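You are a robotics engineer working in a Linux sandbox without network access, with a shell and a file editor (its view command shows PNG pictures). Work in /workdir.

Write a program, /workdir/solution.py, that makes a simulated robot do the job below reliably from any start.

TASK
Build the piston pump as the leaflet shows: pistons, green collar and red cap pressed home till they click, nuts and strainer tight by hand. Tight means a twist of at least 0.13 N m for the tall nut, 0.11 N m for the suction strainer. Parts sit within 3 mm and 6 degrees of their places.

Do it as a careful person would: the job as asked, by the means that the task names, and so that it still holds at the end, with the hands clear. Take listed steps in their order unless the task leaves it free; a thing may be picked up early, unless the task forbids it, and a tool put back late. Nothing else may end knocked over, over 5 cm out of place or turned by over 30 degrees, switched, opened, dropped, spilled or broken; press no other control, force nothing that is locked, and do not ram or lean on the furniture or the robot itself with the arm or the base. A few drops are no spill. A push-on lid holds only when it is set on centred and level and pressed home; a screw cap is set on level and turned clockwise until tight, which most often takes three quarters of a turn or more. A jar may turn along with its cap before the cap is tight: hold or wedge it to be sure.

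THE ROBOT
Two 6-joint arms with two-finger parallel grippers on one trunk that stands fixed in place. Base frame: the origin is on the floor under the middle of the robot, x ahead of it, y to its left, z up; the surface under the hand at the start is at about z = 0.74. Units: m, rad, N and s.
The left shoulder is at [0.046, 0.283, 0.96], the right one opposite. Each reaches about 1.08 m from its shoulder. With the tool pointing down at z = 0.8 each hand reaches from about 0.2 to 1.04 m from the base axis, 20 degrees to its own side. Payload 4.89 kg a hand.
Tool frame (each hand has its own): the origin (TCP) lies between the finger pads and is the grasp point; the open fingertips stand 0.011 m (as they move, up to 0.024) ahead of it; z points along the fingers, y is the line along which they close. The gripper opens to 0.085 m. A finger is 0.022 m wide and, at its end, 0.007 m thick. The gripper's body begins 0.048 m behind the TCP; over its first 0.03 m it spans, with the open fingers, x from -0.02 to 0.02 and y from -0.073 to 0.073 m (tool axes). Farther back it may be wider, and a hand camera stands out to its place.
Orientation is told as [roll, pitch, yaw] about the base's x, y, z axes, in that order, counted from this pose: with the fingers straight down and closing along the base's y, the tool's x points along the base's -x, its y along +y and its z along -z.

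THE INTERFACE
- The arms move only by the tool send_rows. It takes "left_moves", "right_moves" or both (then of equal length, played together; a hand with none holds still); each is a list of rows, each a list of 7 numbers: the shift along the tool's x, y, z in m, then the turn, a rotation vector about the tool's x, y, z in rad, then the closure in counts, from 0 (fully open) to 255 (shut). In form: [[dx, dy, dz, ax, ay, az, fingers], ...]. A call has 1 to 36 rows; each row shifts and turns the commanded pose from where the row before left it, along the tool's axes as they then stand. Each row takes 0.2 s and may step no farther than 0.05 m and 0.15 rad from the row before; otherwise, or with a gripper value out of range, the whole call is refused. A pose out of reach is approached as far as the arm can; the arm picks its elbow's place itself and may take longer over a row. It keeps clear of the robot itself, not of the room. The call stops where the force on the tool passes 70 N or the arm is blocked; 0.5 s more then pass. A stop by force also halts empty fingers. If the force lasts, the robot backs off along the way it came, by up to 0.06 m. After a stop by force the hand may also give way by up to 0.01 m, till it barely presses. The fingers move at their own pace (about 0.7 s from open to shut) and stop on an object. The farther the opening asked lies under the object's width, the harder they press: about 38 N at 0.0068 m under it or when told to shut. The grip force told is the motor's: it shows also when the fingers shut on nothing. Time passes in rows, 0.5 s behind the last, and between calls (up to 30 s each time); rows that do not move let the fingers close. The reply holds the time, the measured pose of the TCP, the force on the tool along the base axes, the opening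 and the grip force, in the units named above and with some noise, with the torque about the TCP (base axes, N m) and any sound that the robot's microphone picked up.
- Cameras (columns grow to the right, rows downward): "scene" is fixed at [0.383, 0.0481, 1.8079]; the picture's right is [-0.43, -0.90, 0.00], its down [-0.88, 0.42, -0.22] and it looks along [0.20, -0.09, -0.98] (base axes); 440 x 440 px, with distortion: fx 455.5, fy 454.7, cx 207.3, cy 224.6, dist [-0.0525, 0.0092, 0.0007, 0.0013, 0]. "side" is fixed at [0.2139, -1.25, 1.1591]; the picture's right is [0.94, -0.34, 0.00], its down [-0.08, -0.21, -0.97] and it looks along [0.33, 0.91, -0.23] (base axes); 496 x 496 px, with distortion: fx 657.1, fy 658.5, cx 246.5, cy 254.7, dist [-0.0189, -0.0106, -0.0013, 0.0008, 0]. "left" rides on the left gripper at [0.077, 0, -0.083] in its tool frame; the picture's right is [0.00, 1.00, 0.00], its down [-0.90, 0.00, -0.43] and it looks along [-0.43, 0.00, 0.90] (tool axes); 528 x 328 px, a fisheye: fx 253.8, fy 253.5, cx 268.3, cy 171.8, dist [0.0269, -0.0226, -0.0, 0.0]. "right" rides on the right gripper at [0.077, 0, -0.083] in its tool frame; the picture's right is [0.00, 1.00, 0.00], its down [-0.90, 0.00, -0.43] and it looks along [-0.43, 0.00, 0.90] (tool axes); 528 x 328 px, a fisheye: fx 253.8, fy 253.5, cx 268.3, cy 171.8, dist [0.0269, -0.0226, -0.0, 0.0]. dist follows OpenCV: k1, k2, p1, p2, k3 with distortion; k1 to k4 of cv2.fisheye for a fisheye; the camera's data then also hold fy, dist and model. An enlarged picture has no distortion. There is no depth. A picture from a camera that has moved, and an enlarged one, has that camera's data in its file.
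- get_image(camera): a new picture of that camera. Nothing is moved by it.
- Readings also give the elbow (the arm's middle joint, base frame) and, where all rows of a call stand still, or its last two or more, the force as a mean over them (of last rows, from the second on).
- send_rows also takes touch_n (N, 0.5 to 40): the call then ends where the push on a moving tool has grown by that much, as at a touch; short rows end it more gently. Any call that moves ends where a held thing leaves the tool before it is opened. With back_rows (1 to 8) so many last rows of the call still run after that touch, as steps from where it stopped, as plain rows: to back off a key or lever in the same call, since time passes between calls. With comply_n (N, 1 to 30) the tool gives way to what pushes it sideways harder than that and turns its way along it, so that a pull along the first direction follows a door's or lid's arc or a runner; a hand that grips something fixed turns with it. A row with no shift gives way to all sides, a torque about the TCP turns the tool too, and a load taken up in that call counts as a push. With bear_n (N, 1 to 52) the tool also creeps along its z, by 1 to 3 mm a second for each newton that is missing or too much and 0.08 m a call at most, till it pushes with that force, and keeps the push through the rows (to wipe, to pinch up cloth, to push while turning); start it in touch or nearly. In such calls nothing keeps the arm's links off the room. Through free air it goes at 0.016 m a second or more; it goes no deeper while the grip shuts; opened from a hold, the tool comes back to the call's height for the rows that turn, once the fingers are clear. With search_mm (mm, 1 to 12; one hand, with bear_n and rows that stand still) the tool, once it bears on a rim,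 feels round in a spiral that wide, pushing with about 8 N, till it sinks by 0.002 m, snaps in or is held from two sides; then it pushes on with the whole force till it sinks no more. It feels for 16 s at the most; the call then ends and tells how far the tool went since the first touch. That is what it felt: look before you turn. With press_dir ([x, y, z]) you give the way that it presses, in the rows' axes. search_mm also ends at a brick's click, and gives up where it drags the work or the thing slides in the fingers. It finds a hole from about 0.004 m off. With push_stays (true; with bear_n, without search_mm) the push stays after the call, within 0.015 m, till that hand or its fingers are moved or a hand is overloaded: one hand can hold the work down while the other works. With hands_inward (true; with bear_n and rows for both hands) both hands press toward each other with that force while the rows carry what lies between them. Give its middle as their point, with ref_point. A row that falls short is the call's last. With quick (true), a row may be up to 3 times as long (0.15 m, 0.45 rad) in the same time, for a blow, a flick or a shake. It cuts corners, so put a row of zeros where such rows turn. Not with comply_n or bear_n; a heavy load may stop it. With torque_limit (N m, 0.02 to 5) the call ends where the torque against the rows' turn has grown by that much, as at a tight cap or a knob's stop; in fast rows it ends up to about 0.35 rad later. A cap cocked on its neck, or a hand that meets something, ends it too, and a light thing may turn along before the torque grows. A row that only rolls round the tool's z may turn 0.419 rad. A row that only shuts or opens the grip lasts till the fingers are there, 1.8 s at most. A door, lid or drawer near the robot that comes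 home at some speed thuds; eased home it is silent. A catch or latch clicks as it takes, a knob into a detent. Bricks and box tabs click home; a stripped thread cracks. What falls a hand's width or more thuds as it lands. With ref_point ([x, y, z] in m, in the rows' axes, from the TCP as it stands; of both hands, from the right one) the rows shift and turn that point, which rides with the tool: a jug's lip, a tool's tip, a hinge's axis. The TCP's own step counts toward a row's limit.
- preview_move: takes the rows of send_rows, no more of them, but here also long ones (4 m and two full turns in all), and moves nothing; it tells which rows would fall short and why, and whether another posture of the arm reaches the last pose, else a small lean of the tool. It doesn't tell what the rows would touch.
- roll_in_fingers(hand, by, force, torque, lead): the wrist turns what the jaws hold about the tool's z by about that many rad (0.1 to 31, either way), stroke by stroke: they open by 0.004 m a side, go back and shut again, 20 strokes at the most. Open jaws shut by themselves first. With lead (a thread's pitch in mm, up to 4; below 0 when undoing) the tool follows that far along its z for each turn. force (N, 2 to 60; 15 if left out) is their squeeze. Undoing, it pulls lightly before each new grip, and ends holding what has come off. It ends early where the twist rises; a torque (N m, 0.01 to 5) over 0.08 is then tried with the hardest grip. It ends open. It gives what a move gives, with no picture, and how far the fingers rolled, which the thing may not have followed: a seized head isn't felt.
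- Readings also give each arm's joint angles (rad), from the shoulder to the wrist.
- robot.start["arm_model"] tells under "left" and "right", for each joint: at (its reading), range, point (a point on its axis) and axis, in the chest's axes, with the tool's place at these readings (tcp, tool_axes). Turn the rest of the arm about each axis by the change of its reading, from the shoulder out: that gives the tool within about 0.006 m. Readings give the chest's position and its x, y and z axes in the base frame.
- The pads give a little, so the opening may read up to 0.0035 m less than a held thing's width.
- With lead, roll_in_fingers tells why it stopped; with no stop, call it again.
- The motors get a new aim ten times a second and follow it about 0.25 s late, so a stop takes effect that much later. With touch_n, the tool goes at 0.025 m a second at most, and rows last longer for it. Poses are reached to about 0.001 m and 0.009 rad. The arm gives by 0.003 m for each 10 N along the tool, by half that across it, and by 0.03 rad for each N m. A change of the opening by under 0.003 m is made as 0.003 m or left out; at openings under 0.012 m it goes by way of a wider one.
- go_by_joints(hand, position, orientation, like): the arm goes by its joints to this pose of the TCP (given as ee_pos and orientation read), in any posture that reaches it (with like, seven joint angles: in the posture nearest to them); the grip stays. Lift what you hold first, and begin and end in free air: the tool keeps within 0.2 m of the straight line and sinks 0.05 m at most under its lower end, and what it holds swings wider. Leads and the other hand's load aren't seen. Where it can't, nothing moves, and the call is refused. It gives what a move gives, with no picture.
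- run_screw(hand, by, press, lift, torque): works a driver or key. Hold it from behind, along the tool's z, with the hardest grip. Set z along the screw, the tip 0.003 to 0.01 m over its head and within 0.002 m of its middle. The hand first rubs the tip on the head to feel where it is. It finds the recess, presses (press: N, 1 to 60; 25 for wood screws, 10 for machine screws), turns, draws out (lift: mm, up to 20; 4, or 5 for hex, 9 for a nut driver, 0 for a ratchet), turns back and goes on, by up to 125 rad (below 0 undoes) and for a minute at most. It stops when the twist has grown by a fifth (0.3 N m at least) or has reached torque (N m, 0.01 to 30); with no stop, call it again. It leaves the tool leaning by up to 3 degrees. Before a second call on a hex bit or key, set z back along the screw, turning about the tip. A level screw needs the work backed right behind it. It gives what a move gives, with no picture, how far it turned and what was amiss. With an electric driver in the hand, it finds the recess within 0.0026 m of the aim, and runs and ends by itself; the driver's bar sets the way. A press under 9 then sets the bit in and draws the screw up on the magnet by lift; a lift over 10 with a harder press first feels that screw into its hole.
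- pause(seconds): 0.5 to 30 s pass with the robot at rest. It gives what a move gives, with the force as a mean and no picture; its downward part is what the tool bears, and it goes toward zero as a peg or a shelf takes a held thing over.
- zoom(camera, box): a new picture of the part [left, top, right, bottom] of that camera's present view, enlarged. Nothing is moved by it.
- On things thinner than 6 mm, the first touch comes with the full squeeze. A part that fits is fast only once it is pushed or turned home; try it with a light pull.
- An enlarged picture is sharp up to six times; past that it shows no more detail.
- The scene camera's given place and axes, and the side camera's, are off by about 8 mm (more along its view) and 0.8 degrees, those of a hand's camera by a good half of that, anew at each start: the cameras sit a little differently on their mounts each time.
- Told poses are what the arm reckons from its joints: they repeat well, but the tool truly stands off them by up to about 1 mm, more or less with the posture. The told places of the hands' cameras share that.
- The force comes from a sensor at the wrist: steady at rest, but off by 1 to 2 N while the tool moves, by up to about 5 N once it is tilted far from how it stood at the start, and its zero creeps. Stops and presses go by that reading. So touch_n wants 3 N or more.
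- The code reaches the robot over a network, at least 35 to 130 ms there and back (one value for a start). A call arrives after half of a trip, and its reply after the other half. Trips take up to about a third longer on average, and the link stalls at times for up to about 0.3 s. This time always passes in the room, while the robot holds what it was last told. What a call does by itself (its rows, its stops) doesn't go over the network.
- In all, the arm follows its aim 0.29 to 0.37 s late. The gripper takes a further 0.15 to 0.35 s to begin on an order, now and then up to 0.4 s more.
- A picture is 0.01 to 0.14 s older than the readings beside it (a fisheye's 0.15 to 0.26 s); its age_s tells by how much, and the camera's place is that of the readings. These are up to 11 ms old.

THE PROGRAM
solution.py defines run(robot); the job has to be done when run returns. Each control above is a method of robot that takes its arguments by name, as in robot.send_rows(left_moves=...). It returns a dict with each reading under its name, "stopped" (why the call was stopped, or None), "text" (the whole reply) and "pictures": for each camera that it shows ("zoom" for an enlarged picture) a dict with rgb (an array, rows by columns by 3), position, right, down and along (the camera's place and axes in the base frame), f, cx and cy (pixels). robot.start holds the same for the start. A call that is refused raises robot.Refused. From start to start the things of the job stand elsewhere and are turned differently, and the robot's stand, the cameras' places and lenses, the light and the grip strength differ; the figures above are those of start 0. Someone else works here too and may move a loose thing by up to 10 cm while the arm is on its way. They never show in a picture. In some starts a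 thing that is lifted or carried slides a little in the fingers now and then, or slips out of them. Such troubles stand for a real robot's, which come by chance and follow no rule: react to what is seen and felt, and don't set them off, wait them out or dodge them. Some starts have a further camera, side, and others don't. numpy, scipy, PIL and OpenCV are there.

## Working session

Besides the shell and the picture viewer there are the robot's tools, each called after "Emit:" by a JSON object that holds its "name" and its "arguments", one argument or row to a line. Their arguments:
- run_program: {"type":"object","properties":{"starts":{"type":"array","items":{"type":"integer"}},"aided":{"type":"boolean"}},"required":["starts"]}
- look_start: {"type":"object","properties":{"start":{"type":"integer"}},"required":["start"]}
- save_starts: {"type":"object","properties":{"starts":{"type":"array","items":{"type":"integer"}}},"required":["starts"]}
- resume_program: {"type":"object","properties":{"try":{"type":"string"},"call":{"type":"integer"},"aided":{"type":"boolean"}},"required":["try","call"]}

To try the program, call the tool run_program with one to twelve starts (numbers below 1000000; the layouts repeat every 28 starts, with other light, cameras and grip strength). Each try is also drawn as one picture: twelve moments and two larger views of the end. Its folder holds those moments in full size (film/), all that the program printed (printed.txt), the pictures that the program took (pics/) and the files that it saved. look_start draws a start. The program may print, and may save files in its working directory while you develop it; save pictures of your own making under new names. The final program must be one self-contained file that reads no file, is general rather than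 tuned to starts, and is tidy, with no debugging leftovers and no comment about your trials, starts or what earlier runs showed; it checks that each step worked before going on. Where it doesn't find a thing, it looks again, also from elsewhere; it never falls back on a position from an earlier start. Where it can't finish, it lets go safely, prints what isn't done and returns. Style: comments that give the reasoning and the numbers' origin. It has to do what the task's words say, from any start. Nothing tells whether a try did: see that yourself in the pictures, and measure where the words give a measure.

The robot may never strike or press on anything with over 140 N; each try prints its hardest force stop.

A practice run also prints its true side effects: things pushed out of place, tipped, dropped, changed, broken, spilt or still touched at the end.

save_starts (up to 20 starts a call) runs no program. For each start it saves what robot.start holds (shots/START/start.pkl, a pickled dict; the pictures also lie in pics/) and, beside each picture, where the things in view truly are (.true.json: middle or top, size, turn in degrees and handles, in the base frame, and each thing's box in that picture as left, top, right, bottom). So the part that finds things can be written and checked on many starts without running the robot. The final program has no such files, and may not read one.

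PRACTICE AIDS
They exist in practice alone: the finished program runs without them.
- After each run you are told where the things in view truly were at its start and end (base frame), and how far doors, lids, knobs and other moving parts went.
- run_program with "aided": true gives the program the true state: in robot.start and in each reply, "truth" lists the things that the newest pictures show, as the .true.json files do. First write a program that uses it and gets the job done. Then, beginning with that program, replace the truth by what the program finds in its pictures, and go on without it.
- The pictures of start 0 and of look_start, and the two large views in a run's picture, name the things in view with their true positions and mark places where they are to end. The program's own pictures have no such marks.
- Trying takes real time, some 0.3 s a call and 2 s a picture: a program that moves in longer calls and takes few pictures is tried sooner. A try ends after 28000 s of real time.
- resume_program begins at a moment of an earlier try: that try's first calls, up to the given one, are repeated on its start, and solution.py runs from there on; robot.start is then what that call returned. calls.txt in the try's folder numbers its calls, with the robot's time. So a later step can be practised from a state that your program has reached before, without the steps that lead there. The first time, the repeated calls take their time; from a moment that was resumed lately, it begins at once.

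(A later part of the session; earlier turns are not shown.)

```bash
cd /workdir; for r in 029_start56 029_start58; do echo == $r; grep -E "STRIP|PRINT|<tamp>|<insert>|<tighten>|SLID|STRAY|<start_thread>" runs/$r/log.txt | cut -c1-900 | sed 's/np.float64//g' | tr '\n' ' ' | sed 's/   */ /g'; echo; grep checkpoint runs/$r/log.txt | awk '{printf "%s:%s ",$3,$7}'; echo; done
```

```text
== 029_start56
 <insert> ('main bearing', 3.8) <tamp> ('main bearing', -1.9, '') <insert> ('pump element', 0.0) <tamp> ('pump element', -2.1, '') <insert> ('pump element', 0.1) <tamp> ('pump element', -1.9, '') <insert> ('pump element', 0.3) <tamp> ('pump element', -2.0, '') <insert> ('sprung piston', 0.9) <tamp> ('sprung piston', 1.1, 'snap') <insert> ('sprung piston', 0.4) <tamp> ('sprung piston', -0.1, 'snap') <insert> ('sprung piston', -0.4) <tamp> ('sprung piston', -0.6, 'snap') <insert> ('camshaft', 0.0) <tamp> ('camshaft', -1.6, '') <insert> ('cam bearing', 9.3) <tamp> ('cam bearing', -1.4, '') <insert> ('green collar', 1.9) <tamp> ('green collar', -0.3, 'snap') <insert> ('transfer tube', 1.0) <tamp> ('transfer tube', -0.6, '') <insert> ('transfer tube', 0.8) <tamp> ('transfer tube', -0.5, '') <insert> ('transfer tube', 1.0) <tamp> ('transfer tube', -0.4, '') <insert> ('collector ring', 1.0) <tamp> ('collector ring', 0.4, '') <start_thread> True <insert> ('tall nut', 10.0) <start_thread> True <insert> ('tall nut', 12.3) <start_thread> True <insert> ('tall nut', 12.0) <tighten> ((1.21), (38.71)) <tighten> ((1.89), (39.39)) <tighten> ((0.29), (37.79)) <tighten> ((0.01), (38.72)) <tighten> ((0.04), (39.42)) <tighten> ((0.02), (37.81)) <insert> ('red cap', (0.8)) <tamp> ('red cap', -0.9, 'snap') <start_thread> False <start_thread> True <insert> ('suction strainer', 5.5) <tighten> ((0.43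), (18.93)) STRIP suction strainer [(0.1, 0.46, 33.1, ''), (1.8, 0.51, 33.1, ''), (3.0, 0.53, 33.1, ''), (4.1, 0.66, 33.1, ''), (5.2, 0.71, 33.1, ''), (6.1, 0.78, 33.1, ''), (7.4, 0.82, 33.1, ''), (8.5, 0.85, 33.6, ''), (10.2, 0.74, 33.6, ''), (11.5, 0.71, 33.6, ''), (12.9, 0.69, 33.6, ''), (13.9, 0.66, 33.6, ''), (15.3, 0.63, 33.6, ''), (16.7, 0.61, 33.6, ''), (17.8, 0.57, 33.6, ''), (19.4, 0.58, 33.6, ''), (20.5, 0.55, 33.6, ''), (22.2, 0.42, 33.1, ''), (23.2, 0.46, 33.1, ''), (24.4, 0.5, 33.1, ''), (25.5, 0.54, 33.1, ''), (26.8, 0.66, 33.1, ''), (27.6, 0.69, 33.1, ''), (28.9, 0.78, 33.1, ''), (30.0, 0.82, 33.1, ''), (31.1, 0.86, 33.6, '')] STRIP tall nut [(0.9, 0.25, 17.3, ''), (2.0, 0.25, 17.3, ''), (3.2, 0.29, 17.3, ''), (4.5, 0.29, 17.3, ''), (5.9, 0.35, 17.3, ''), (7.0, 0.32, 17.3, ''), (8.4, 0.32, 17.3, ''), (9.3, 0.34, 17.5, ''), (10.9, 0.34, 17.5, ''), (12.0, 0.37, 17.5, ''), (13.1, 0.4, 17.5, ''), (14.7, 0.39, 17.5, ''), (15.7, 0.35, 18.0, ''), (17.2, 0.34, 18.0, ''), (18.2, 0.35, 18.0, ''), (19.7, 0.37, 18.4, ''), (20.7, 0.34, 18.4, ''), (22.2, 0.37, 18.4, ''), (23.2, 0.35, 18.4, ''), (24.8, 0.32, 18.7, ''), (25.8, 0.32, 18.7, ''), (27.2, 0.36, 18.7, ''), (28.5, 0.33, 18.7, ''), (29.6, 0.33, 19.2, ''), (30.9, 0.31, 19.2, ''), (32.3, 0.3, 19.2, '')] PRINT The pump is built. 
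0:177s 1:222s 2:286s 3:355s 4:429s 5:493s 6:551s 7:617s 8:690s 9:742s 10:796s 11:847s 12:901s 13:980s 14:1061s 15:1349s 16:1635s 17:2188s 18:2274s 19:2490s 
== 029_start58
 <insert> ('main bearing', 3.2) <tamp> ('main bearing', -2.3, '') <insert> ('pump element', 0.2) <tamp> ('pump element', -2.4, '') <insert> ('pump element', 0.3) <tamp> ('pump element', -2.6, '') <insert> ('pump element', 1.0) <tamp> ('pump element', -2.4, '') <insert> ('sprung piston', 0.9) <tamp> ('sprung piston', 0.4, 'snap') <insert> ('sprung piston', 0.4) <tamp> ('sprung piston', 0.7, 'snap') <insert> ('sprung piston', 0.4) <tamp> ('sprung piston', 0.1, 'snap') <insert> ('camshaft', 0.2) <tamp> ('camshaft', -2.5, '') <insert> ('cam bearing', 8.3) <tamp> ('cam bearing', -2.2, '') <insert> ('green collar', 2.2) <tamp> ('green collar', -0.6, 'snap') <insert> ('transfer tube', 0.7) <tamp> ('transfer tube', -1.6, '') <insert> ('transfer tube', 0.7) <tamp> ('transfer tube', -1.3, '') <insert> ('transfer tube', 0.8) <tamp> ('transfer tube', -1.3, '') <insert> ('collector ring', 1.1) <tamp> ('collector ring', -0.8, '') <start_thread> True <insert> ('tall nut', 9.8) <start_thread> True <insert> ('tall nut', 10.3) PRINT Attempt 1: the tall nut is no longer where it was. STRAY@[596, 599, 602] tall nut 14s q 0.70 middle [ 22.7 -242.1 24.6] tilt 89 <start_thread> True <insert> ('tall nut', 9.9) <tighten> ((0.69), (38.19)) <tighten> ((0.59), (38.08)) <tighten> ((0.43), (37.93)) <tighten> ((0.1), (38.29)) <tighten> ((0.04), (38.12)) <tighten> ((0.08), (38.01)) <insert> ('red cap', 0.2) <tamp> ('red cap', -2.2, 'snap') <start_thread> True <insert> ('suction strainer', 5.5) <tighten> ((0.17), (18.67)) STRIP suction strainer [(0.6, 0.15, 33.6, ''), (1.9, 0.16, 33.6, ''), (3.1, 0.16, 33.6, ''), (4.4, 0.18, 33.6, ''),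 (5.6, 0.19, 33.6, ''), (6.8, 0.2, 33.6, ''), (8.2, 0.2, 33.6, ''), (9.4, 0.2, 33.6, ''), (10.6, 0.18, 33.6, ''), (10.9, 0.71, 33.6, ''), (12.5, 0.63, 33.6, ''), (13.9, 0.61, 33.6, ''), (14.9, 0.59, 33.6, ''), (16.5, 0.56, 33.6, ''), (17.6, 0.53, 33.6, ''), (18.7, 0.5, 33.6, ''), (20.5, 0.47, 33.6, ''), (21.7, 0.44, 33.6, ''), (22.9, 0.44, 33.6, ''), (24.6, 0.35, 33.6, ''), (25.4, 0.37, 33.1, ''), (26.8, 0.4, 33.1, ''), (28.0, 0.44, 33.1, ''), (29.1, 0.5, 33.1, ''), (30.1, 0.55, 33.1, ''), (31.5, 0.66, 33.1, '')] STRIP tall nut [(0.9, 0.27, 17.3, ''), (2.2, 0.21, 17.3, ''), (3.4, 0.22, 17.3, ''), (4.6, 0.2, 17.3, ''), (5.8, 0.22, 17.5, ''), (7.1, 0.32, 17.5, ''), (8.3, 0.29, 17.5, ''), (9.7, 0.31, 17.5, ''), (10.8, 0.28, 17.5, ''), (12.0, 0.36, 17.5, ''), (13.3, 0.39, 17.5, ''), (14.5, 0.34, 17.5, ''), (15.7, 0.38, 17.5, ''), (17.1, 0.35, 18.0, ''), (18.2, 0.4, 18.0, ''), (19.6, 0.36, 18.0, ''), (20.9, 0.35, 18.4, ''), (22.1, 0.33, 18.4, ''), (23.7, 0.33, 18.4, ''), (24.7, 0.29, 18.4, ''), (26.1, 0.3, 18.7, ''), (27.2, 0.26, 18.7, ''), (28.7, 0.32, 18.7, ''), (29.8, 0.24, 18.7, ''), (31.2, 0.29, 19.2, ''), (32.4, 0.27, 19.2, '')] PRINT The pump is built. 
0:205s 1:247s 2:315s 3:389s 4:464s 5:520s 6:577s 7:639s 8:715s 9:768s 10:831s 11:881s 12:940s 13:989s 14:1069s 15:1356s 16:1626s 17:2343s 18:2398s 19:2539s 
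```

View /workdir/runs/029_start56/film.png

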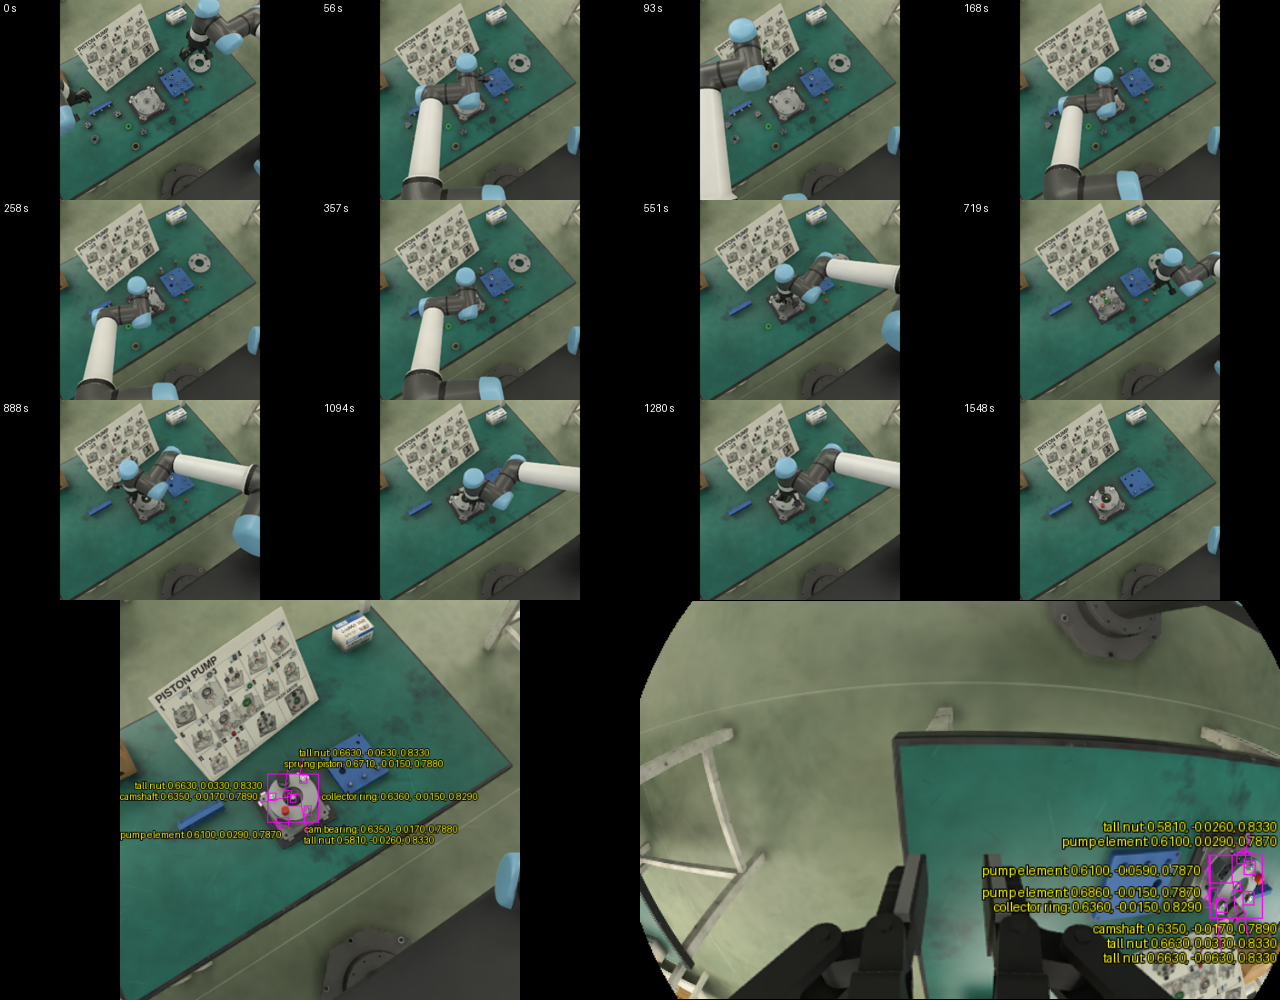

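```bash
cd /workdir && f(){ sed -E 's/ right=| left=/ r/; s/err\[[^]]*\]//; s/ \|\| .*(stopped)/ \1/; s/  +/ /g' | cut -c1-150; }; awk '/<insert> \(.suction/{f=1} /STRIP suction/{exit} f' runs/029_start58/log.txt | grep -vE "zoom|pause" | f | awk 'NR<=42'; echo; awk '/STRIP suction/{f=1} f' runs/029_start58/log.txt | f | sed -n '4,18p'
```

```text
 <insert> ('suction strainer', 5.5)
789 r15 c=164 | t1466 at[ 46.8 0.7 134.8 114. 0.1 -0.1] F[-0.6 -0.8 -0.1] Tq[0.07 0.04 0.03] w33.1 f17.9 || 
790 r12 torque_limit=0.15 c=164 | t1469 at[ 46.3 -0.5 134.1 -148.2 -0.1 0.1] F[-2.8 -6.1 0.1] Tq[0.08 0.21 0.05] w33.1 f18.4 || 
791 r17 c=164 | t1475 at[ 47.3 0.1 133.9 152.2 0.1 0.2] F[-0.7 -4.1 0.2] Tq[ 0.03 -0.05 0.06] w33.6 f17.7 || 
792 r13 torque_limit=0.15 c=164 | t1479 at[ 47.3 0.2 132.6 -147.6 -0.1 0.1] F[ 0.4 -3.5 -0.3] Tq[0.06 0.02 0.07] w33.6 f18.0 || 
793 r17 c=164 | t1484 at[ 46.9 0.3 132.9 152.6 0.2 -0.3] F[-0.2 -0.8 -0.2] Tq[0.09 0.03 0.03] w33.1 f18.1 || 
794 r9 torque_limit=0.15 c=164 | t1487 at[ 47.8 0.1 132.1 -57.3 -0.1 -0.2] F[ 0.7 -3.5 -0.6] Tq[-0.09 0.01 0.15] w33.1 f17.5 || 
795 r1 c=134 | t1488 at[ 47.4 0.8 133. -57.5 -0.1 -0. ] F[ 0. -0.5 -0.7] Tq[ 0.11 -0.05 0.05] w40.4 f0.0 || 
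796 r1 c=134 | t1489 at[ 47. 0.7 153.9 -57.5 -0.1 -0. ] F[ 0.2 -0.3 -1.2] Tq[ 0.04 -0.01 0.05] w40.4 f0.1 || 
797 r1 c=128 | t1490 at[ 47.1 0.8 154.4 -57.5 -0.1 -0. ] F[ 0.2 -0.3 -1.3] Tq[ 0.04 -0.01 0.04] w43.2 f0.0 || 
798 r33 c=128 | t1498 at[ 47.1 1.1 154.7 123. -0.3 -0.3] F[ 0.2 -0.3 -0.6] Tq[0.06 0. 0.03] w43.2 f0.0 || 
799 r8 touch_n=5.0 c=128 | t1500 at[ 47.4 -0.2 131.8 122.4 0.2 0. ] F[ 0.3 -0.6 -0.7] Tq[0.09 0. 0.05] w43.2 f0.1 || 
800 r1 c=255 | t1502 at[ 47.6 -0.1 131.9 122.4 0.2 0. ] F[1. 0.1 0.4] Tq[0.07 0. 0.01] w33.1 f31.1 || 
801 r1 c=255 | t1503 at[ 47.6 -0.1 131.9 121.5 0.2 0. ] F[ 0.4 -0.6 -0.4] Tq[ 0.1 -0.04 0.15] w33.1 f30.6 || 
802 r1 c=255 | t1504 at[ 47.6 -0.1 131.9 120.2 0.2 0. ] F[ 0. -0.5 -0.6] Tq[0.07 0. 0.16] w33.1 f31.1 || 
803 r1 c=255 | t1505 at[ 47.6 -0.1 131.9 119.1 0.2 0. ] F[ 0.1 -0.8 -0.1] Tq[ 0.09 -0.01 0.18] w33.1 f30.1 || 
804 r1 c=255 | t1506 at[ 47.6 -0.1 131.9 117.9 0.2 0. ] F[-0.6 -0.7 0.5] Tq[0.09 0.02 0.18] w33.1 f31.2 || 
805 r1 c=255 | t1507 at[ 47.6 -0.1 131.9 116.5 0.2 0. ] F[-0.3 -0.5 -0.3] Tq[ 0.07 -0.03 0.19] w33.1 f30.5 || 
806 r1 c=255 | t1508 at[ 47.6 -0.1 131.9 115.3 0.2 0. ] F[ 0. -1.1 0.1] Tq[0.13 0.02 0.19] w33.1 f30.8 || 
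807 r1 c=255 | t1509 at[ 47.6 -0.1 131.9 114.3 0.2 0. ] F[ 0.9 -0.2 -0.4] Tq[ 0.13 -0.03 0.2 ] w33.1 f30.4 || 
808 r1 c=255 | t1510 at[ 47.6 -0.2 131.9 112.8 0.2 0. ] F[ 0.5 -0.4 -0.5] Tq[ 0.07 -0.02 0.23] w33.1 f30.5 || 
809 r1 c=134 | t1512 at[ 47.6 -0.2 131.9 112.8 0.2 0. ] F[ 0. -0.6 -0.6] Tq[ 0.09 -0.03 0.07] w40.0 f0.1 || 
810 r1 c=134 | t1512 at[ 47.2 -0.3 153.4 112.8 0.2 0. ] F[ 0.1 -0.3 -1.3] Tq[ 0.08 -0.02 0.05] w40.0 f0.1 || 
 <tighten> (np.float64(0.17), np.float64(18.67))
==== checkpoint 19 call 810 real 2539s
811 r22 c=134 | t1518 at[-26.2 0.1 168. 0.2 -0.2 -0.1] F[ 0.1 -0.6 -0.7] Tq[ 0.1 -0.03 0.05] w40.0 f0.0 || 
812 r1 c=0 | t1519 at[-26.2 0.1 168. 0.2 -0.2 -0.1] F[ 0.3 -0.5 -0.9] Tq[ 0.1 -0.01 0.05] w84.8 f0.1 || 
 housing moved [0.22 0.26 0.19]
815 r6 c=0 | t1523 at[ -8.1 -0.3 319.7 0. 0.1 -0.1] F[ 0.1 -0.7 -1.1] Tq[ 0.1 -0.02 0.04] w84.8 f0.0 || 
==== BUILT
818 r1 c=128 | t1526 at[ -8.2 -0.2 320. 0. 0.1 -0.1] F[ 0.2 -0.3 -1.2] Tq[ 0.05 -0.01 0.04] w42.0 f0.1 || 
819 r22 c=128 | t1531 at[ 46.7 0. 153.7 112.2 -0.1 0.2] F[ 0.3 -0.3 -0.6] Tq[ 0.05 -0.01 0.05] w42.0 f0.0 || 
820 r8 touch_n=5.0 c=128 | t1534 at[ 46.8 0. 132. 112.2 -0.1 0.2] F[ 0.1 -0.6 -0.5] Tq[ 0.1 -0.01 0.06] w42.0 f0.0 || 
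821 r1 c=255 | t1535 at[ 46.8 0. 132.1 112.3 -0.1 0.2] F[ 0.1 -0.4 0.6] Tq[0.09 0. 0.01] w33.6 f30.9 || 
822 r1 c=255 | t1536 at[ 46.8 0. 132.1 111.8 -0.1 0.1] F[ 1.3 -0.3 -0.4] Tq[ 0.08 -0.01 0.21] w33.6 f30.4 || 
823 r1 c=255 | t1537 at[ 46.8 0. 132.1 110.5 -0.1 0.1] F[-0.1 -0.7 0.8] Tq[0.12 0.03 0.22] w33.6 f30.9 || 
824 r1 c=255 | t1538 at[ 46.8 0. 132.1 109.2 -0.1 0.1] F[ 0.1 -1. 0.2] Tq[ 0.12 -0.01 0.22] w33.6 f31.0 || 
825 r1 c=255 | t1539 at[ 46.9 0. 132.1 107.9 -0.1 0.1] F[ 0.4 -0.9 -0.2] Tq[0.12 0. 0.24] w33.6 f30.4 || 
826 r1 c=255 | t1540 at[ 46.9 0. 132.1 106.7 -0.1 0.1] F[ 0.7 -0.6 -0.5] Tq[ 0.09 -0.01 0.25] w33.6 f30.1 || 
827 r1 c=255 | t1541 at[ 46.9 0. 132.1 105.5 -0.1 0.1] F[ 0.8 -0.7 -0.1] Tq[ 0.1 -0.03 0.26] w33.6 f30.8 || 
828 r1 c=255 | t1542 at[ 46.9 0. 132. 104.2 -0.1 0.1] F[ 0.7 -0.7 -0.3] Tq[0.12 0. 0.26] w33.6 f30.9 || 
829 r1 c=255 | t1543 at[ 46.9 0. 132. 102.9 -0.1 0.1] F[ 1.1 -0.5 -0.1] Tq[0.09 0.01 0.26] w33.6 f30.4 || 

850 r1 c=177 | t1564 at[ 47.1 0. 153.2 79.7 0.1 0. ] F[ 0.6 -0.4 -1.2] Tq[0.06 0.06 0.02] w26.0 f0.2 || 
851 r13 c=177 | t1568 at[-54. -11.1 129.1 129.9 -0.1 -0.1] F[ 0.2 -0.6 -0.3] Tq[ 0.1 -0.02 0.06] w26.0 f0.1 || 
852 r5 touch_n=5.0 c=177 | t1569 at[-53.5 -11. 115.4 129.9 -0.1 -0.2] F[ 0.3 -0.3 -0.5] Tq[0.05 0. 0.05] w26.0 f0.0 || 
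853 r1 c=255 | t1571 at[-54.1 -11.8 115.2 129.9 -0.1 -0.1] F[-2.2 -1.5 -0.2] Tq[-0.01 -0.02 0.1 ] w17.3 f30.3 || 
854 r1 c=255 | t1572 at[-54.1 -11.8 115.2 129.1 -0.1 0. ] F[-0.3 -0.8 -0.4] Tq[-0.03 -0.05 0.32] w17.3 f30.5 || 
855 r1 c=255 | t1573 at[-54.1 -11.8 115.2 127.8 -0.1 0. ] F[ 1.3 -0.4 -0.8] Tq[ 0.02 -0.07 0.26] w17.3 f30.9 || 
856 r1 c=255 | t1574 at[-54.1 -11.8 115.2 126.6 -0.1 0. ] F[-0.9 -0.6 -0.1] Tq[ 0.02 -0.06 0.27] w17.3 f30.6 || 
857 r1 c=255 | t1575 at[-54.1 -11.8 115.2 125.3 -0.1 0. ] F[ 1. -0.2 -0.6] Tq[ 0.09 -0.03 0.25] w17.3 f30.8 || 
858 r1 c=255 | t1576 at[-54.1 -11.8 115.2 124.1 -0.1 0. ] F[ 0.4 -1.1 -0.7] Tq[ 0.05 -0.05 0.27] w17.5 f30.6 || 
859 r1 c=255 | t1577 at[-54.1 -11.8 115.2 122.9 -0.1 0. ] F[ 0. -0.9 -0.4] Tq[0.08 0.02 0.37] w17.5 f31.0 || 
860 r1 c=255 | t1578 at[-54.1 -11.8 115.2 121.6 -0.1 0. ] F[ 0.6 -0.9 -0.8] Tq[0.03 0.02 0.34] w17.5 f30.9 || 
861 r1 c=255 | t1578 at[-54.1 -11.8 115.2 120.3 -0.1 0.1] F[ 0.3 -0.7 -0.8] Tq[0.05 0.03 0.36] w17.5 f30.6 || 
862 r1 c=255 | t1580 at[-54.1 -11.8 115.2 119.2 -0.1 0.1] F[ 0.5 -0.6 -0.5] Tq[0.1 0.08 0.33] w17.5 f30.6 || 
863 r1 c=255 | t1580 at[-54.1 -11.8 115.2 118. -0.1 0.1] F[-0.4 -0.9 -0.3] Tq[ 0.07 -0.07 0.41] w17.5 f30.8 || 
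864 r1 c=255 | t1581 at[-54.1 -11.8 115.2 116.6 -0.1 0.1] F[ 0.4 -1. -0.1] Tq[0.11 0. 0.44] w17.5 f30.7 || 
```

```bash
cd /workdir && f(){ sed -E 's/ right=| left=/ r/; s/err\[[^]]*\]//; s/ \|\| .*(stopped)/ \1/; s/  +/ /g' | cut -c1-150; }; awk '/<insert> \(.tall nut/{n++} n>=3{print} /checkpoint 17/{exit}' runs/029_start58/log.txt | grep -vE "zoom|pause" | f | awk '/c=255|tighten/' | tail -75
```

```text
651 r1 c=255 | t1261 at[-53.9 -11.5 114.8 115.1 0. 0. ] F[ 0.4 -0.5 -0.2] Tq[0.05 0.14 0.03] w16.8 f30.6 || 
652 r1 c=255 | t1262 at[-53.9 -11.5 114.7 114. 0. 0. ] F[ 0.6 -0.6 0.2] Tq[0.09 0.1 0.09] w16.8 f31.2 || 
653 r1 c=255 | t1263 at[-53.9 -11.5 114.7 112.4 0. 0. ] F[ 1.3 -0.3 0.1] Tq[0.1 0.1 0.09] w16.8 f30.5 || 
654 r1 c=255 | t1264 at[-53.9 -11.5 114.7 111.4 0.1 0. ] F[ 1.7 -0.1 -0.2] Tq[0.08 0.06 0.11] w16.8 f31.0 || 
655 r1 c=255 | t1265 at[-53.9 -11.5 114.7 110.1 0.1 0. ] F[ 1.1 -0.4 -0.3] Tq[0.07 0.11 0.09] w16.8 f30.7 || 
656 r1 c=255 | t1266 at[-53.9 -11.5 114.7 108.8 0.1 0. ] F[ 1.8 -0.1 -0.3] Tq[0.03 0.07 0.08] w16.8 f31.0 || 
657 r36 torque_limit=0.1 c=255 | t1272 at[-53.8 -11.4 114.7 84. 0.1 0.1] F[ 0.4 0. -0.5] Tq[ 0.04 0.06 -0.07] w17.3 f30.8 stopped in row 15 (right han
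658 r1 c=255 | t1273 at[-53.8 -11.4 114.7 83.4 0.2 0.1] F[ 1. -0.4 -0.3] Tq[0.07 0.12 0.14] w17.3 f31.5 || 
659 r1 c=255 | t1274 at[-53.8 -11.4 114.7 82.1 0.2 0.1] F[ 1.2 -0.8 -0.7] Tq[0.04 0.03 0.18] w17.3 f30.9 || 
660 r1 c=255 | t1275 at[-53.8 -11.4 114.7 81. 0.2 0.1] F[ 1. -0.7 -0.6] Tq[ 0.04 -0.01 0.17] w17.3 f30.6 || 
661 r1 c=255 | t1276 at[-53.8 -11.4 114.6 79.7 0.2 0.1] F[ 0.8 -0.2 -0.1] Tq[-0.01 0.16 0.2 ] w17.3 f31.0 || 
662 r1 c=255 | t1277 at[-53.8 -11.4 114.6 78.5 0.2 0.1] F[ 1.2 -1. -0.3] Tq[0.09 0.02 0.21] w17.3 f31.1 || 
663 r1 c=255 | t1278 at[-53.8 -11.4 114.6 77.1 0.2 0.1] F[ 0.9 -0.2 -0.2] Tq[0.05 0.13 0.21] w17.3 f30.8 || 
664 r1 c=255 | t1279 at[-53.8 -11.4 114.6 75.8 0.2 0.1] F[ 0. -0.3 0. ] Tq[0.04 0.07 0.23] w17.3 f30.7 || 
 <tighten> (np.float64(0.69), np.float64(38.19))
670 r1 c=255 | t1288 at[ 27.3 -47.7 116.2 108.5 0.1 -0.1] F[ 0.4 -0.5 0.3] Tq[0.05 0.08 0.03] w17.3 f30.5 || 
671 r1 c=255 | t1289 at[ 27.3 -47.7 116.2 107.3 0.1 -0.1] F[ 0.4 -1.1 0.9] Tq[0.11 0.07 0.07] w17.3 f31.4 || 
672 r1 c=255 | t1290 at[ 27.3 -47.7 116.2 106.1 0.1 -0.1] F[ 0.3 -0.6 0.3] Tq[0.08 0.1 0.08] w17.3 f30.6 || 
673 r1 c=255 | t1291 at[ 27.3 -47.7 116.2 104.9 0.1 -0.1] F[ 0.8 -0.6 -0.6] Tq[0.04 0.02 0.09] w17.3 f31.2 || 
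674 r1 c=255 | t1292 at[ 27.3 -47.7 116.2 103.4 0.1 -0.1] F[ 1.1 -0.5 -0.1] Tq[0.05 0.09 0.08] w17.3 f31.6 || 
675 r1 c=255 | t1293 at[ 27.3 -47.7 116.2 102.5 0.1 -0.1] F[ 1.3 -0.7 -0.2] Tq[0.1 0.07 0.08] w17.3 f30.3 || 
676 r36 torque_limit=0.1 c=255 | t1297 at[ 27.3 -47.7 116.1 83.2 0.1 -0.1] F[ 0.8 -0.6 -0.3] Tq[ 0.15 0.05 -0.07] w16.8 f30.5 stopped in row 12 (right
677 r1 c=255 | t1298 at[ 27.3 -47.7 116.1 82.6 0.1 -0.1] F[ 0.1 -0.5 0.8] Tq[0.06 0.09 0.17] w16.8 f30.8 || 
678 r1 c=255 | t1299 at[ 27.3 -47.7 116.1 81.2 0.2 -0.1] F[ 0.9 -0.2 -0.5] Tq[0.06 0.06 0.15] w16.8 f30.8 || 
679 r1 c=255 | t1300 at[ 27.3 -47.7 116.1 79.8 0.1 -0.1] F[ 0.2 -1.1 0.5] Tq[0.09 0.09 0.17] w16.8 f31.3 || 
680 r1 c=255 | t1301 at[ 27.3 -47.7 116.1 78.6 0.2 -0.1] F[ 0.4 -0.1 -0.2] Tq[0.09 0.08 0.17] w16.8 f30.7 || 
681 r1 c=255 | t1302 at[ 27.3 -47.7 116.1 77.3 0.2 -0.1] F[ 1. -0.3 -0.3] Tq[0.11 0.05 0.2 ] w16.8 f30.6 || 
682 r1 c=255 | t1303 at[ 27.2 -47.7 116.1 76.2 0.2 -0.1] F[ 1.6 -0.8 -0.2] Tq[0.1 0.03 0.21] w17.3 f31.0 || 
683 r1 c=255 | t1304 at[ 27.3 -47.7 116.1 75. 0.2 -0.1] F[ 0.4 -0.2 0.2] Tq[0.01 0.02 0.24] w17.3 f30.7 || 
 <tighten> (np.float64(0.59), np.float64(38.08))
689 r1 c=255 | t1313 at[ 27.3 47.6 115.5 118.6 0.3 0.1] F[ 0.9 -0.2 -0.3] Tq[0.06 0.05 0.03] w16.8 f30.7 || 
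690 r1 c=255 | t1314 at[ 27.3 47.6 115.5 117.5 0.3 0.2] F[ 0.3 -0.6 -0.5] Tq[0.11 0.05 0.09] w16.8 f30.8 || 
691 r1 c=255 | t1315 at[ 27.3 47.6 115.4 116.3 0.3 0.2] F[ 0.3 -0.4 0.1] Tq[0.06 0.08 0.11] w16.8 f30.7 || 
692 r1 c=255 | t1316 at[ 27.3 47.6 115.4 115.1 0.3 0.1] F[ 1.4 -0.1 -0.4] Tq[0.04 0.01 0.12] w16.8 f30.6 || 
693 r1 c=255 | t1317 at[ 27.3 47.6 115.4 113.8 0.3 0.1] F[ 1.9 -0.5 -0.4] Tq[0.06 0.08 0.11] w16.8 f30.7 || 
694 r1 c=255 | t1318 at[ 27.3 47.6 115.4 112.7 0.3 0.1] F[0. 0. 0.5] Tq[0.06 0.12 0.13] w16.8 f30.5 || 
695 r1 c=255 | t1319 at[ 27.3 47.6 115.4 111.2 0.3 0.1] F[ 1.1 0. -0.4] Tq[0.06 0.07 0.11] w16.8 f30.6 || 
696 r1 c=255 | t1320 at[ 27.3 47.5 115.4 110. 0. 0. ] F[ 0.8 -1. -0.6] Tq[0.08 0.03 0.14] w17.3 f31.4 || 
697 r1 c=255 | t1321 at[ 27.3 47.5 115.4 108.9 0. 0. ] F[ 0.3 -0.9 1.5] Tq[0.07 0.08 0.13] w17.3 f30.6 || 
698 r36 torque_limit=0.1 c=255 | t1324 at[ 27.3 47.5 115.4 99.8 0. 0.1] F[ 0.3 -0.5 0.2] Tq[ 0.04 0.02 -0.1 ] w17.3 f30.6 stopped in row 6 (right hand
699 r1 c=255 | t1325 at[ 27.2 47.5 115.4 99.1 0. 0.1] F[ 1. -0.6 -0.2] Tq[0.15 0. 0.19] w17.3 f30.7 || 
700 r1 c=255 | t1326 at[ 27.2 47.5 115.4 97.8 0. 0. ] F[ 1.1 -0.6 -0.2] Tq[0.12 0.13 0.17] w17.3 f31.3 || 
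701 r1 c=255 | t1327 at[ 27.2 47.5 115.4 96.5 0. 0.1] F[ 0.7 -0.4 -0.2] Tq[0.12 0.07 0.19] w17.3 f31.0 || 
702 r1 c=255 | t1328 at[ 27.2 47.5 115.4 95. 0. 0.1] F[ 1.3 -0.2 -0.2] Tq[0.11 0.05 0.23] w17.3 f30.5 || 
703 r1 c=255 | t1329 at[ 27.2 47.5 115.4 93.9 0. 0.1] F[-0.1 -0.9 0.6] Tq[0.08 0.07 0.25] w17.3 f31.0 || 
 <tighten> (np.float64(0.43), np.float64(37.93))
709 r1 c=255 | t1339 at[-54. -11.5 114.8 135.6 -0.1 0.1] F[-1.1 -2. -0.1] Tq[ 0.02 -0.01 0.04] w17.3 f30.7 || 
710 r1 c=255 | t1340 at[-54.2 -11.5 114.8 134.8 0.2 -0.1] F[ 0.3 -0.3 -0.4] Tq[-0.01 0.19 0.19] w17.3 f30.6 || 
711 r1 c=255 | t1340 at[-54.2 -11.5 114.8 133.6 0.3 -0.1] F[-0.2 -0.7 0.6] Tq[0.1 0. 0.22] w17.3 f30.6 || 
712 r1 c=255 | t1342 at[-54.2 -11.5 114.8 132.4 0.3 -0.1] F[ 1.4 -0.5 -0.3] Tq[0.05 0.12 0.23] w17.3 f31.0 || 
713 r1 c=255 | t1342 at[-54.2 -11.5 114.8 131.2 0.3 -0.1] F[ 2.3 -0.4 -0.4] Tq[0.06 0.08 0.24] w17.3 f30.6 || 
714 r1 c=255 | t1343 at[-54.2 -11.5 114.8 130. 0.3 -0.1] F[ 0. -0.4 0.3] Tq[0.03 0.07 0.26] w17.3 f30.8 || 
 <tighten> (np.float64(0.1), np.float64(38.29))
720 r1 c=255 | t1352 at[ 27.2 -47.6 115.8 135.1 0. 0.2] F[-1.9 -2.4 0.6] Tq[ 0.08 -0.01 0.04] w17.3 f31.1 || 
721 r1 c=255 | t1353 at[ 27.1 -47.6 115.8 134.3 0. 0.1] F[ 0.3 -3.2 0.1] Tq[ 0.03 -0.04 0.24] w17.3 f31.5 || 
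722 r1 c=255 | t1354 at[ 27.1 -47.5 115.7 133.1 0. 0.2] F[ 0.9 -0.5 0. ] Tq[ 0.03 -0.01 0.31] w17.3 f30.6 || 
 <tighten> (np.float64(0.04), np.float64(38.12))
728 r1 c=255 | t1362 at[ 27.1 47.4 116.1 153.9 -0.1 0.1] F[-0.1 -3.5 -0.1] Tq[0.03 0.07 0.08] w17.3 f30.6 || 
729 r1 c=255 | t1363 at[ 27.1 47.4 116.1 153.2 -0.1 0.2] F[-1.9 -4.6 3.1] Tq[0.06 0.09 0.22] w17.3 f31.1 || 
730 r1 c=255 | t1364 at[ 27.1 47.5 116.1 152. 0. 0.3] F[-0.3 -3.6 1.8] Tq[-0.05 0.17 0.21] w17.3 f31.4 || 
731 r1 c=255 | t1365 at[ 27.1 47.4 116.1 150.8 -0.2 0.1] F[ 1.1 -1.3 0. ] Tq[-0.05 0.16 0.23] w17.3 f31.4 || 
732 r1 c=255 | t1366 at[ 27.1 47.5 116.1 149.3 0. 0.2] F[-2.6 -4. 0.2] Tq[-0.02 0.06 0.25] w17.3 f31.2 || 
 <tighten> (np.float64(0.08), np.float64(38.01))
```

```bash
cd /workdir && wc -l src/*.py && cat src/i_job.py
```

```text
   211 src/a_geometry.py
   234 src/b_parts.py
   184 src/c_vision.py
   257 src/d_finding.py
   193 src/e_hand.py
   120 src/f_plan.py
   269 src/g_cell.py
   126 src/h_fetch.py
   259 src/i_job.py
  1853 total

# ------------------------------------------------------------------------------------ the assembly

class Job(Fetcher):
    PITCH = 1.5 / (2 * np.pi)                    # of the threads, in mm a radian
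    STROKE = 300 * DEG                           # five flats of a nut, and within the wrist's range

    def __init__(self, robot):
        super().__init__(robot)
        self.refused = robot.Refused
        self.screwed = {}                        # for each step on a thread: hand, grip, flats' yaw, turn so far

    # ---- putting in

    def measure(self, hand):
        """Looks whether the part still sits in the fingers as it was picked, and corrects the grip if not."""
        grip, kind = hand.load, hand.load.kind
        view = hand.look(apply(hand.pose @ inverse(grip.frame), kind.middle), max(2.6 * kind.radius, 1.4 * kind.height, 50) + 12)
        held = slid(view, kind, inverse(grip.frame))
        if held is not None:
            grip.frame = inverse(held)

    def insert(self, hand, step):
        """Carries the part to its guide and slides it in. Returns how far it stayed short of its place."""
        way = hand.housing[:3, :3] @ step.way
        # The cam bearing has to pass over the shaft's end before it gets to the cam.
        start = -way * (step.entry + 3 + 26 * (step.kind is CAM_BEARING))
        self.travel(hand, shifted(self.placing(hand, step, hand.load), start + UP * (25 if step.kind is PISTON else 5)))
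        for _ in range(3):
            if step.kind is not PISTON:          # of which the fingers show too little
                self.measure(hand)
            goal = self.placing(hand, step, hand.load)
            hand.settle(shifted(goal, start))
            proud = hand.feel(shifted(goal, -way * step.drop), touch=7) + step.drop
            if step.torque and proud < step.entry and self.start_thread(hand, step):
                return proud
            if not step.torque and abs(proud - step.entry) < 2.5:
                hand.grope(way)
                proud = (origin(goal) - origin(hand.pose)) @ way
            if not step.torque and proud < step.entry - 2.5:
                return proud
            hand.move(shifted(goal, start))
        raise Trouble(f"the {step.kind.name} does not go into its place")

    def tamp(self, hand, step, proud, force):
        """Pushes a part home with the fingertips, for friction alone bears less than a click takes. Returns
        how far they then feel it short of its place."""
        place, way = hand.housing @ step.place, hand.housing[:3, :3] @ step.way
        if step.kind is PISTON:                  # with the side of the shut fingers, leaning clear of the studs
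            home = place @ pose(pitch=-90 * DEG) @ pose((-9.5, 0, -5), 0, -5 * DEG) @ pose(UP * tip_depth(0))
        else:                                    # the tips touch 1 mm before their measured depth
            home = pose(apply(place, UP * (step.top + tip_depth(step.straddle) + 1)), yaw_of(hand.aim) * (step.kind is not RING))
        before = shifted(home, -way * (max(proud, 0) + 4))
        hand.move(shifted(before, UP * 18 * (step.kind is PISTON)))
        hand.open_to(step.straddle)
        if step.kind is PISTON and hand.feel(before, step=3) > 3:
            raise Trouble("the fingers found no room behind the piston")
        beyond = 3 + force / 2                   # the arm gives by up to half a millimetre a newton
        proud = hand.feel(shifted(home, way * beyond), touch=force) - beyond
        hand.move(before)
        return proud

    def seat(self, hand, step, proud):
        """It is home if it is felt at its depth, and, where it is to click, has been heard to."""
        for harder in (0, 8):
            proud = self.tamp(hand, step, proud, step.force + harder)
            if -4.5 < proud < 2 and (not step.click or "snap" in hand.sounds or harder):
                return
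        raise Trouble(f"the {step.kind.name} is {proud:.0f} mm short of its place")

    # ---- screwing on

    def start_thread(self, hand, step):
        """Gives the part a first stroke about its own axis, lightly pressed on. Returns whether it then
        stands a light pull."""
        axis, first = hand.housing @ step.place, shifted(hand.aim, -UP * 1.2)
        turns = np.linspace(0, self.STROKE - 12 * DEG, 7)[1:]
        before = hand.twist(hand.pose)
        hand.send([row for turn in turns for row in
                   hand.rows_to(axis @ pose(-UP * self.PITCH * turn, -turn) @ inverse(axis) @ first, 2)], torque_limit=0.15)
        turned = before - hand.twist(hand.pose)
        if hand.feel(shifted(hand.aim, UP * 7), touch=6) < 3:
            return False
        low = hand.pose[2, 3] - axis[2, 3] + self.PITCH * turned
        self.screwed[step] = Thread(hand, hand.load, yaw_of(hand.pose), low, turned)
        hand.load = None
        return True

    def wound_back(self, step):
        """The pose in which the hand takes the part by its flats with the wrist wound far back."""
        thread = self.screwed[step]
        hand = thread.hand
        frame = pose(apply(hand.housing @ step.place, UP * (thread.height - self.PITCH * thread.turned)), thread.yaw)
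        return frame @ pose(yaw=(hand.WOUND - hand.twist(frame)) // (60 * DEG) * 60 * DEG)

    def stroke(self, step, angle, pace, **options):
        thread = self.screwed[step]
        turned = thread.hand.turn(min(angle, thread.hand.twist(thread.hand.aim) + thread.hand.WOUND), pace, **options)
        thread.turned, thread.yaw = thread.turned + turned, yaw_of(thread.hand.pose)
        return turned

    def regrip(self, step, opening):
        """Opens, winds back, and closes to this opening."""
        thread = self.screwed[step]
        hand, goal = thread.hand, self.wound_back(step)
        hand.send(hand.finger_rows(thread.grip.width + 9) + hand.spin_rows(hand.twist(goal) - hand.twist(hand.aim))
                  + hand.rows_to(goal, 5) + [hand.row()] + hand.finger_rows(opening))

    def run_down(self, step):
        """Spins the part down with a light grip, to just short of its seat: the ring rests on three tubes
        between the studs, and would tip under one nut that is down before the others."""
        thread, stalls = self.screwed[step], 0
        while thread.turned < step.run - 1.8 and stalls < 3:
            self.regrip(step, thread.grip.width - 3)
            stalls += self.stroke(step, min(self.STROKE, step.run - 1.5 - thread.turned), 0.41, torque_limit=0.15) < 0.7
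        if thread.turned < step.run - 7:
            thread.hand.unscrew()
            thread.hand.load = self.screwed.pop(step).grip
            raise Trouble(f"the {step.kind.name} binds on its thread")
        self.leave(step)

    def leave(self, step):
        thread = self.screwed[step]
        thread.hand.load = thread.grip
        thread.hand.let_go()

    def tighten(self, step):
        """Turns the part with the hardest grip till the wrist reads its twist. Returns how far it went."""
        thread = self.screwed[step]
        hand, before = thread.hand, thread.turned
        self.use(hand)
        hand.open_to(thread.grip.width + 9)
        self.travel(hand, shifted(self.wound_back(step), UP * thread.grip.rise()))
        if hand.feel(self.wound_back(step), step=3) > 1.5:
            raise Trouble(f"the fingers met something on their way to the {step.kind.name}")
        slack = hand.torque
        hand.open_to(0)
        for _ in range(12):
            # The seat takes 0.06 N m a degree, so it is neared slowly and then tried in steps of a degree or so.
            for _ in range(8):
                self.stroke(step, 0.022, 1)
                if hand.torque - slack > step.torque:
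                    self.leave(step)
                    return thread.turned - before
                if hand.torque - slack < 0.07 and thread.turned - before > 0.1:
                    break
            if hand.twist(hand.aim) < 0.5 - hand.WOUND:
                self.regrip(step, 0)
            self.stroke(step, 2, 0.03, torque_limit=0.1)
        self.leave(step)
        raise Trouble(f"the {step.kind.name} does not get tight")

    def tighten_all(self, steps):
        """In rounds, since the ring rocks: till none of them turns any more."""
        for _ in range(5):
            if max([self.tighten(step) for step in steps]) < 0.2 or len(steps) == 1:
                return
        raise Trouble(f"the {steps[0].kind.name}s do not stay tight")

    # ---- the steps, and what to do when one goes wrong

    def fit(self, step):
        if step not in self.screwed:
            hand = self.fetch(step)
            hand.sounds = ""
            proud = self.insert(hand, step)
            if not step.torque:
                hand.let_go()
                return self.seat(hand, step, proud)
            self.run_down(step)
        alike = [other for other in self.screwed if other.kind is step.kind]
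        if len(alike) == step.kind.count:
            self.tighten_all(alike[::-1])

    def clear_hand(self):
        """Backs the hand in use out of where it is, and puts down what it may still hold."""
        hand = self.active
        grip, hand.load = hand.load, None
        if grip:
            hand.send([hand.row()] * 3)          # empty fingers now shut
            hand.load = Grip(grip.kind, hand.opening, grip.frame) if hand.opening > 3 else None
        if hand.clear is not None and length(origin(hand.clear) - origin(hand.pose)) < 70:
            hand.move(hand.clear)
        if hand.load:
            for rest in self.rests_for(hand, hand.load, origin(hand.pose)):
                return self.put_down(hand, rest)

    def on_its_guide(self, hand, step):
        """How far a part that has been left in its place is seen short of it; None if it is not there."""
        self.oversee(hand)
        kind, place, way = step.kind, hand.housing @ step.place, hand.housing[:3, :3] @ step.way
        view = hand.look(apply(place, kind.middle), max(70, 2.7 * kind.radius))
        others = self.solids(hand.housing)
        turns = np.arange(0, kind.period, 6 * DEG) if step.yaw is not None and kind.period else [0]
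        shifts = np.vstack([grid(1, 0.5) - way * proud for proud in np.arange(-2, step.entry + 1)])
        results = scan(view, kind.shape, [place @ pose(yaw=turn) for turn in turns], shifts, 0.6, others)
        found = weightiest(fits_of(view, kind, results[:2], [0.3, 0.3, 2, 0.02, 0.02, 0.05], others))
        return (origin(place) - origin(found.frame)) @ way if found and found.quality > LIKELY else None

    def recover(self, step):
        """Takes stock after a mishap. Returns whether the step could be finished as things were left."""
        hand, where = self.active, origin(self.active.pose)
        self.clear_hand()
        if step in self.screwed or step.kind not in self.missing():
            return False
        if length((where - origin(self.housing))[:2]) < 90 and not step.torque:
            proud = self.on_its_guide(hand, step)
            if proud is not None:
                self.travel(hand, pose(apply(hand.housing @ step.place, UP * step.top) + UP * (proud + 40), yaw_of(hand.housing @ step.place)))
                self.seat(hand, step, proud)
                return True
        self.search(step.kind, where)
        return False

    def persist(self, action, mend):
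        for attempt in range(7):
            try:
                return attempt and mend() or action()
            except (Trouble, self.refused) as trouble:
                print(f"Attempt {attempt + 1}: {trouble}.")
                last = trouble
        raise Hopeless(str(last))

    def review(self):
        """Notes where the pump now stands and what it looks like."""
        self.oversee(self.active)
        self.album[0, 0] = self.overlook((0, 0), self.active)

    def build(self):
        self.persist(self.calibrate, self.clear_hand)
        self.persist(self.take_stock, self.clear_hand)
        for step in leaflet()[len(self.fitted):]:
            self.persist(lambda: self.fit(step), lambda: self.recover(step))
            self.fitted.append(step)
            self.persist(self.review, self.clear_hand)

    def finish(self):
        self.clear_hand()
        for hand in sorted(self.hands, key=lambda hand: hand is not self.active):
            self.rest(hand)


class Thread:
    """A part on its thread: the hand and grip that turn it, the yaw of its flats, how high over its place
    the hand held it when it caught, and how far it has been turned since."""

    def __init__(self, hand, grip, yaw, height, turned):
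        self.hand, self.grip, self.yaw, self.height, self.turned = hand, grip, yaw, height, turned


def run(robot):
    job = Job(robot)
    for part in (job.build, job.finish):
        try:
            part()
        except (Trouble, Hopeless, robot.Refused) as trouble:
            print(f"Given up: {trouble}.")
    left = [step.kind.name for step in leaflet()[len(job.fitted):]]
    print("Not done: " + ", ".join(left) + "." if left else "The pump is built.")
```

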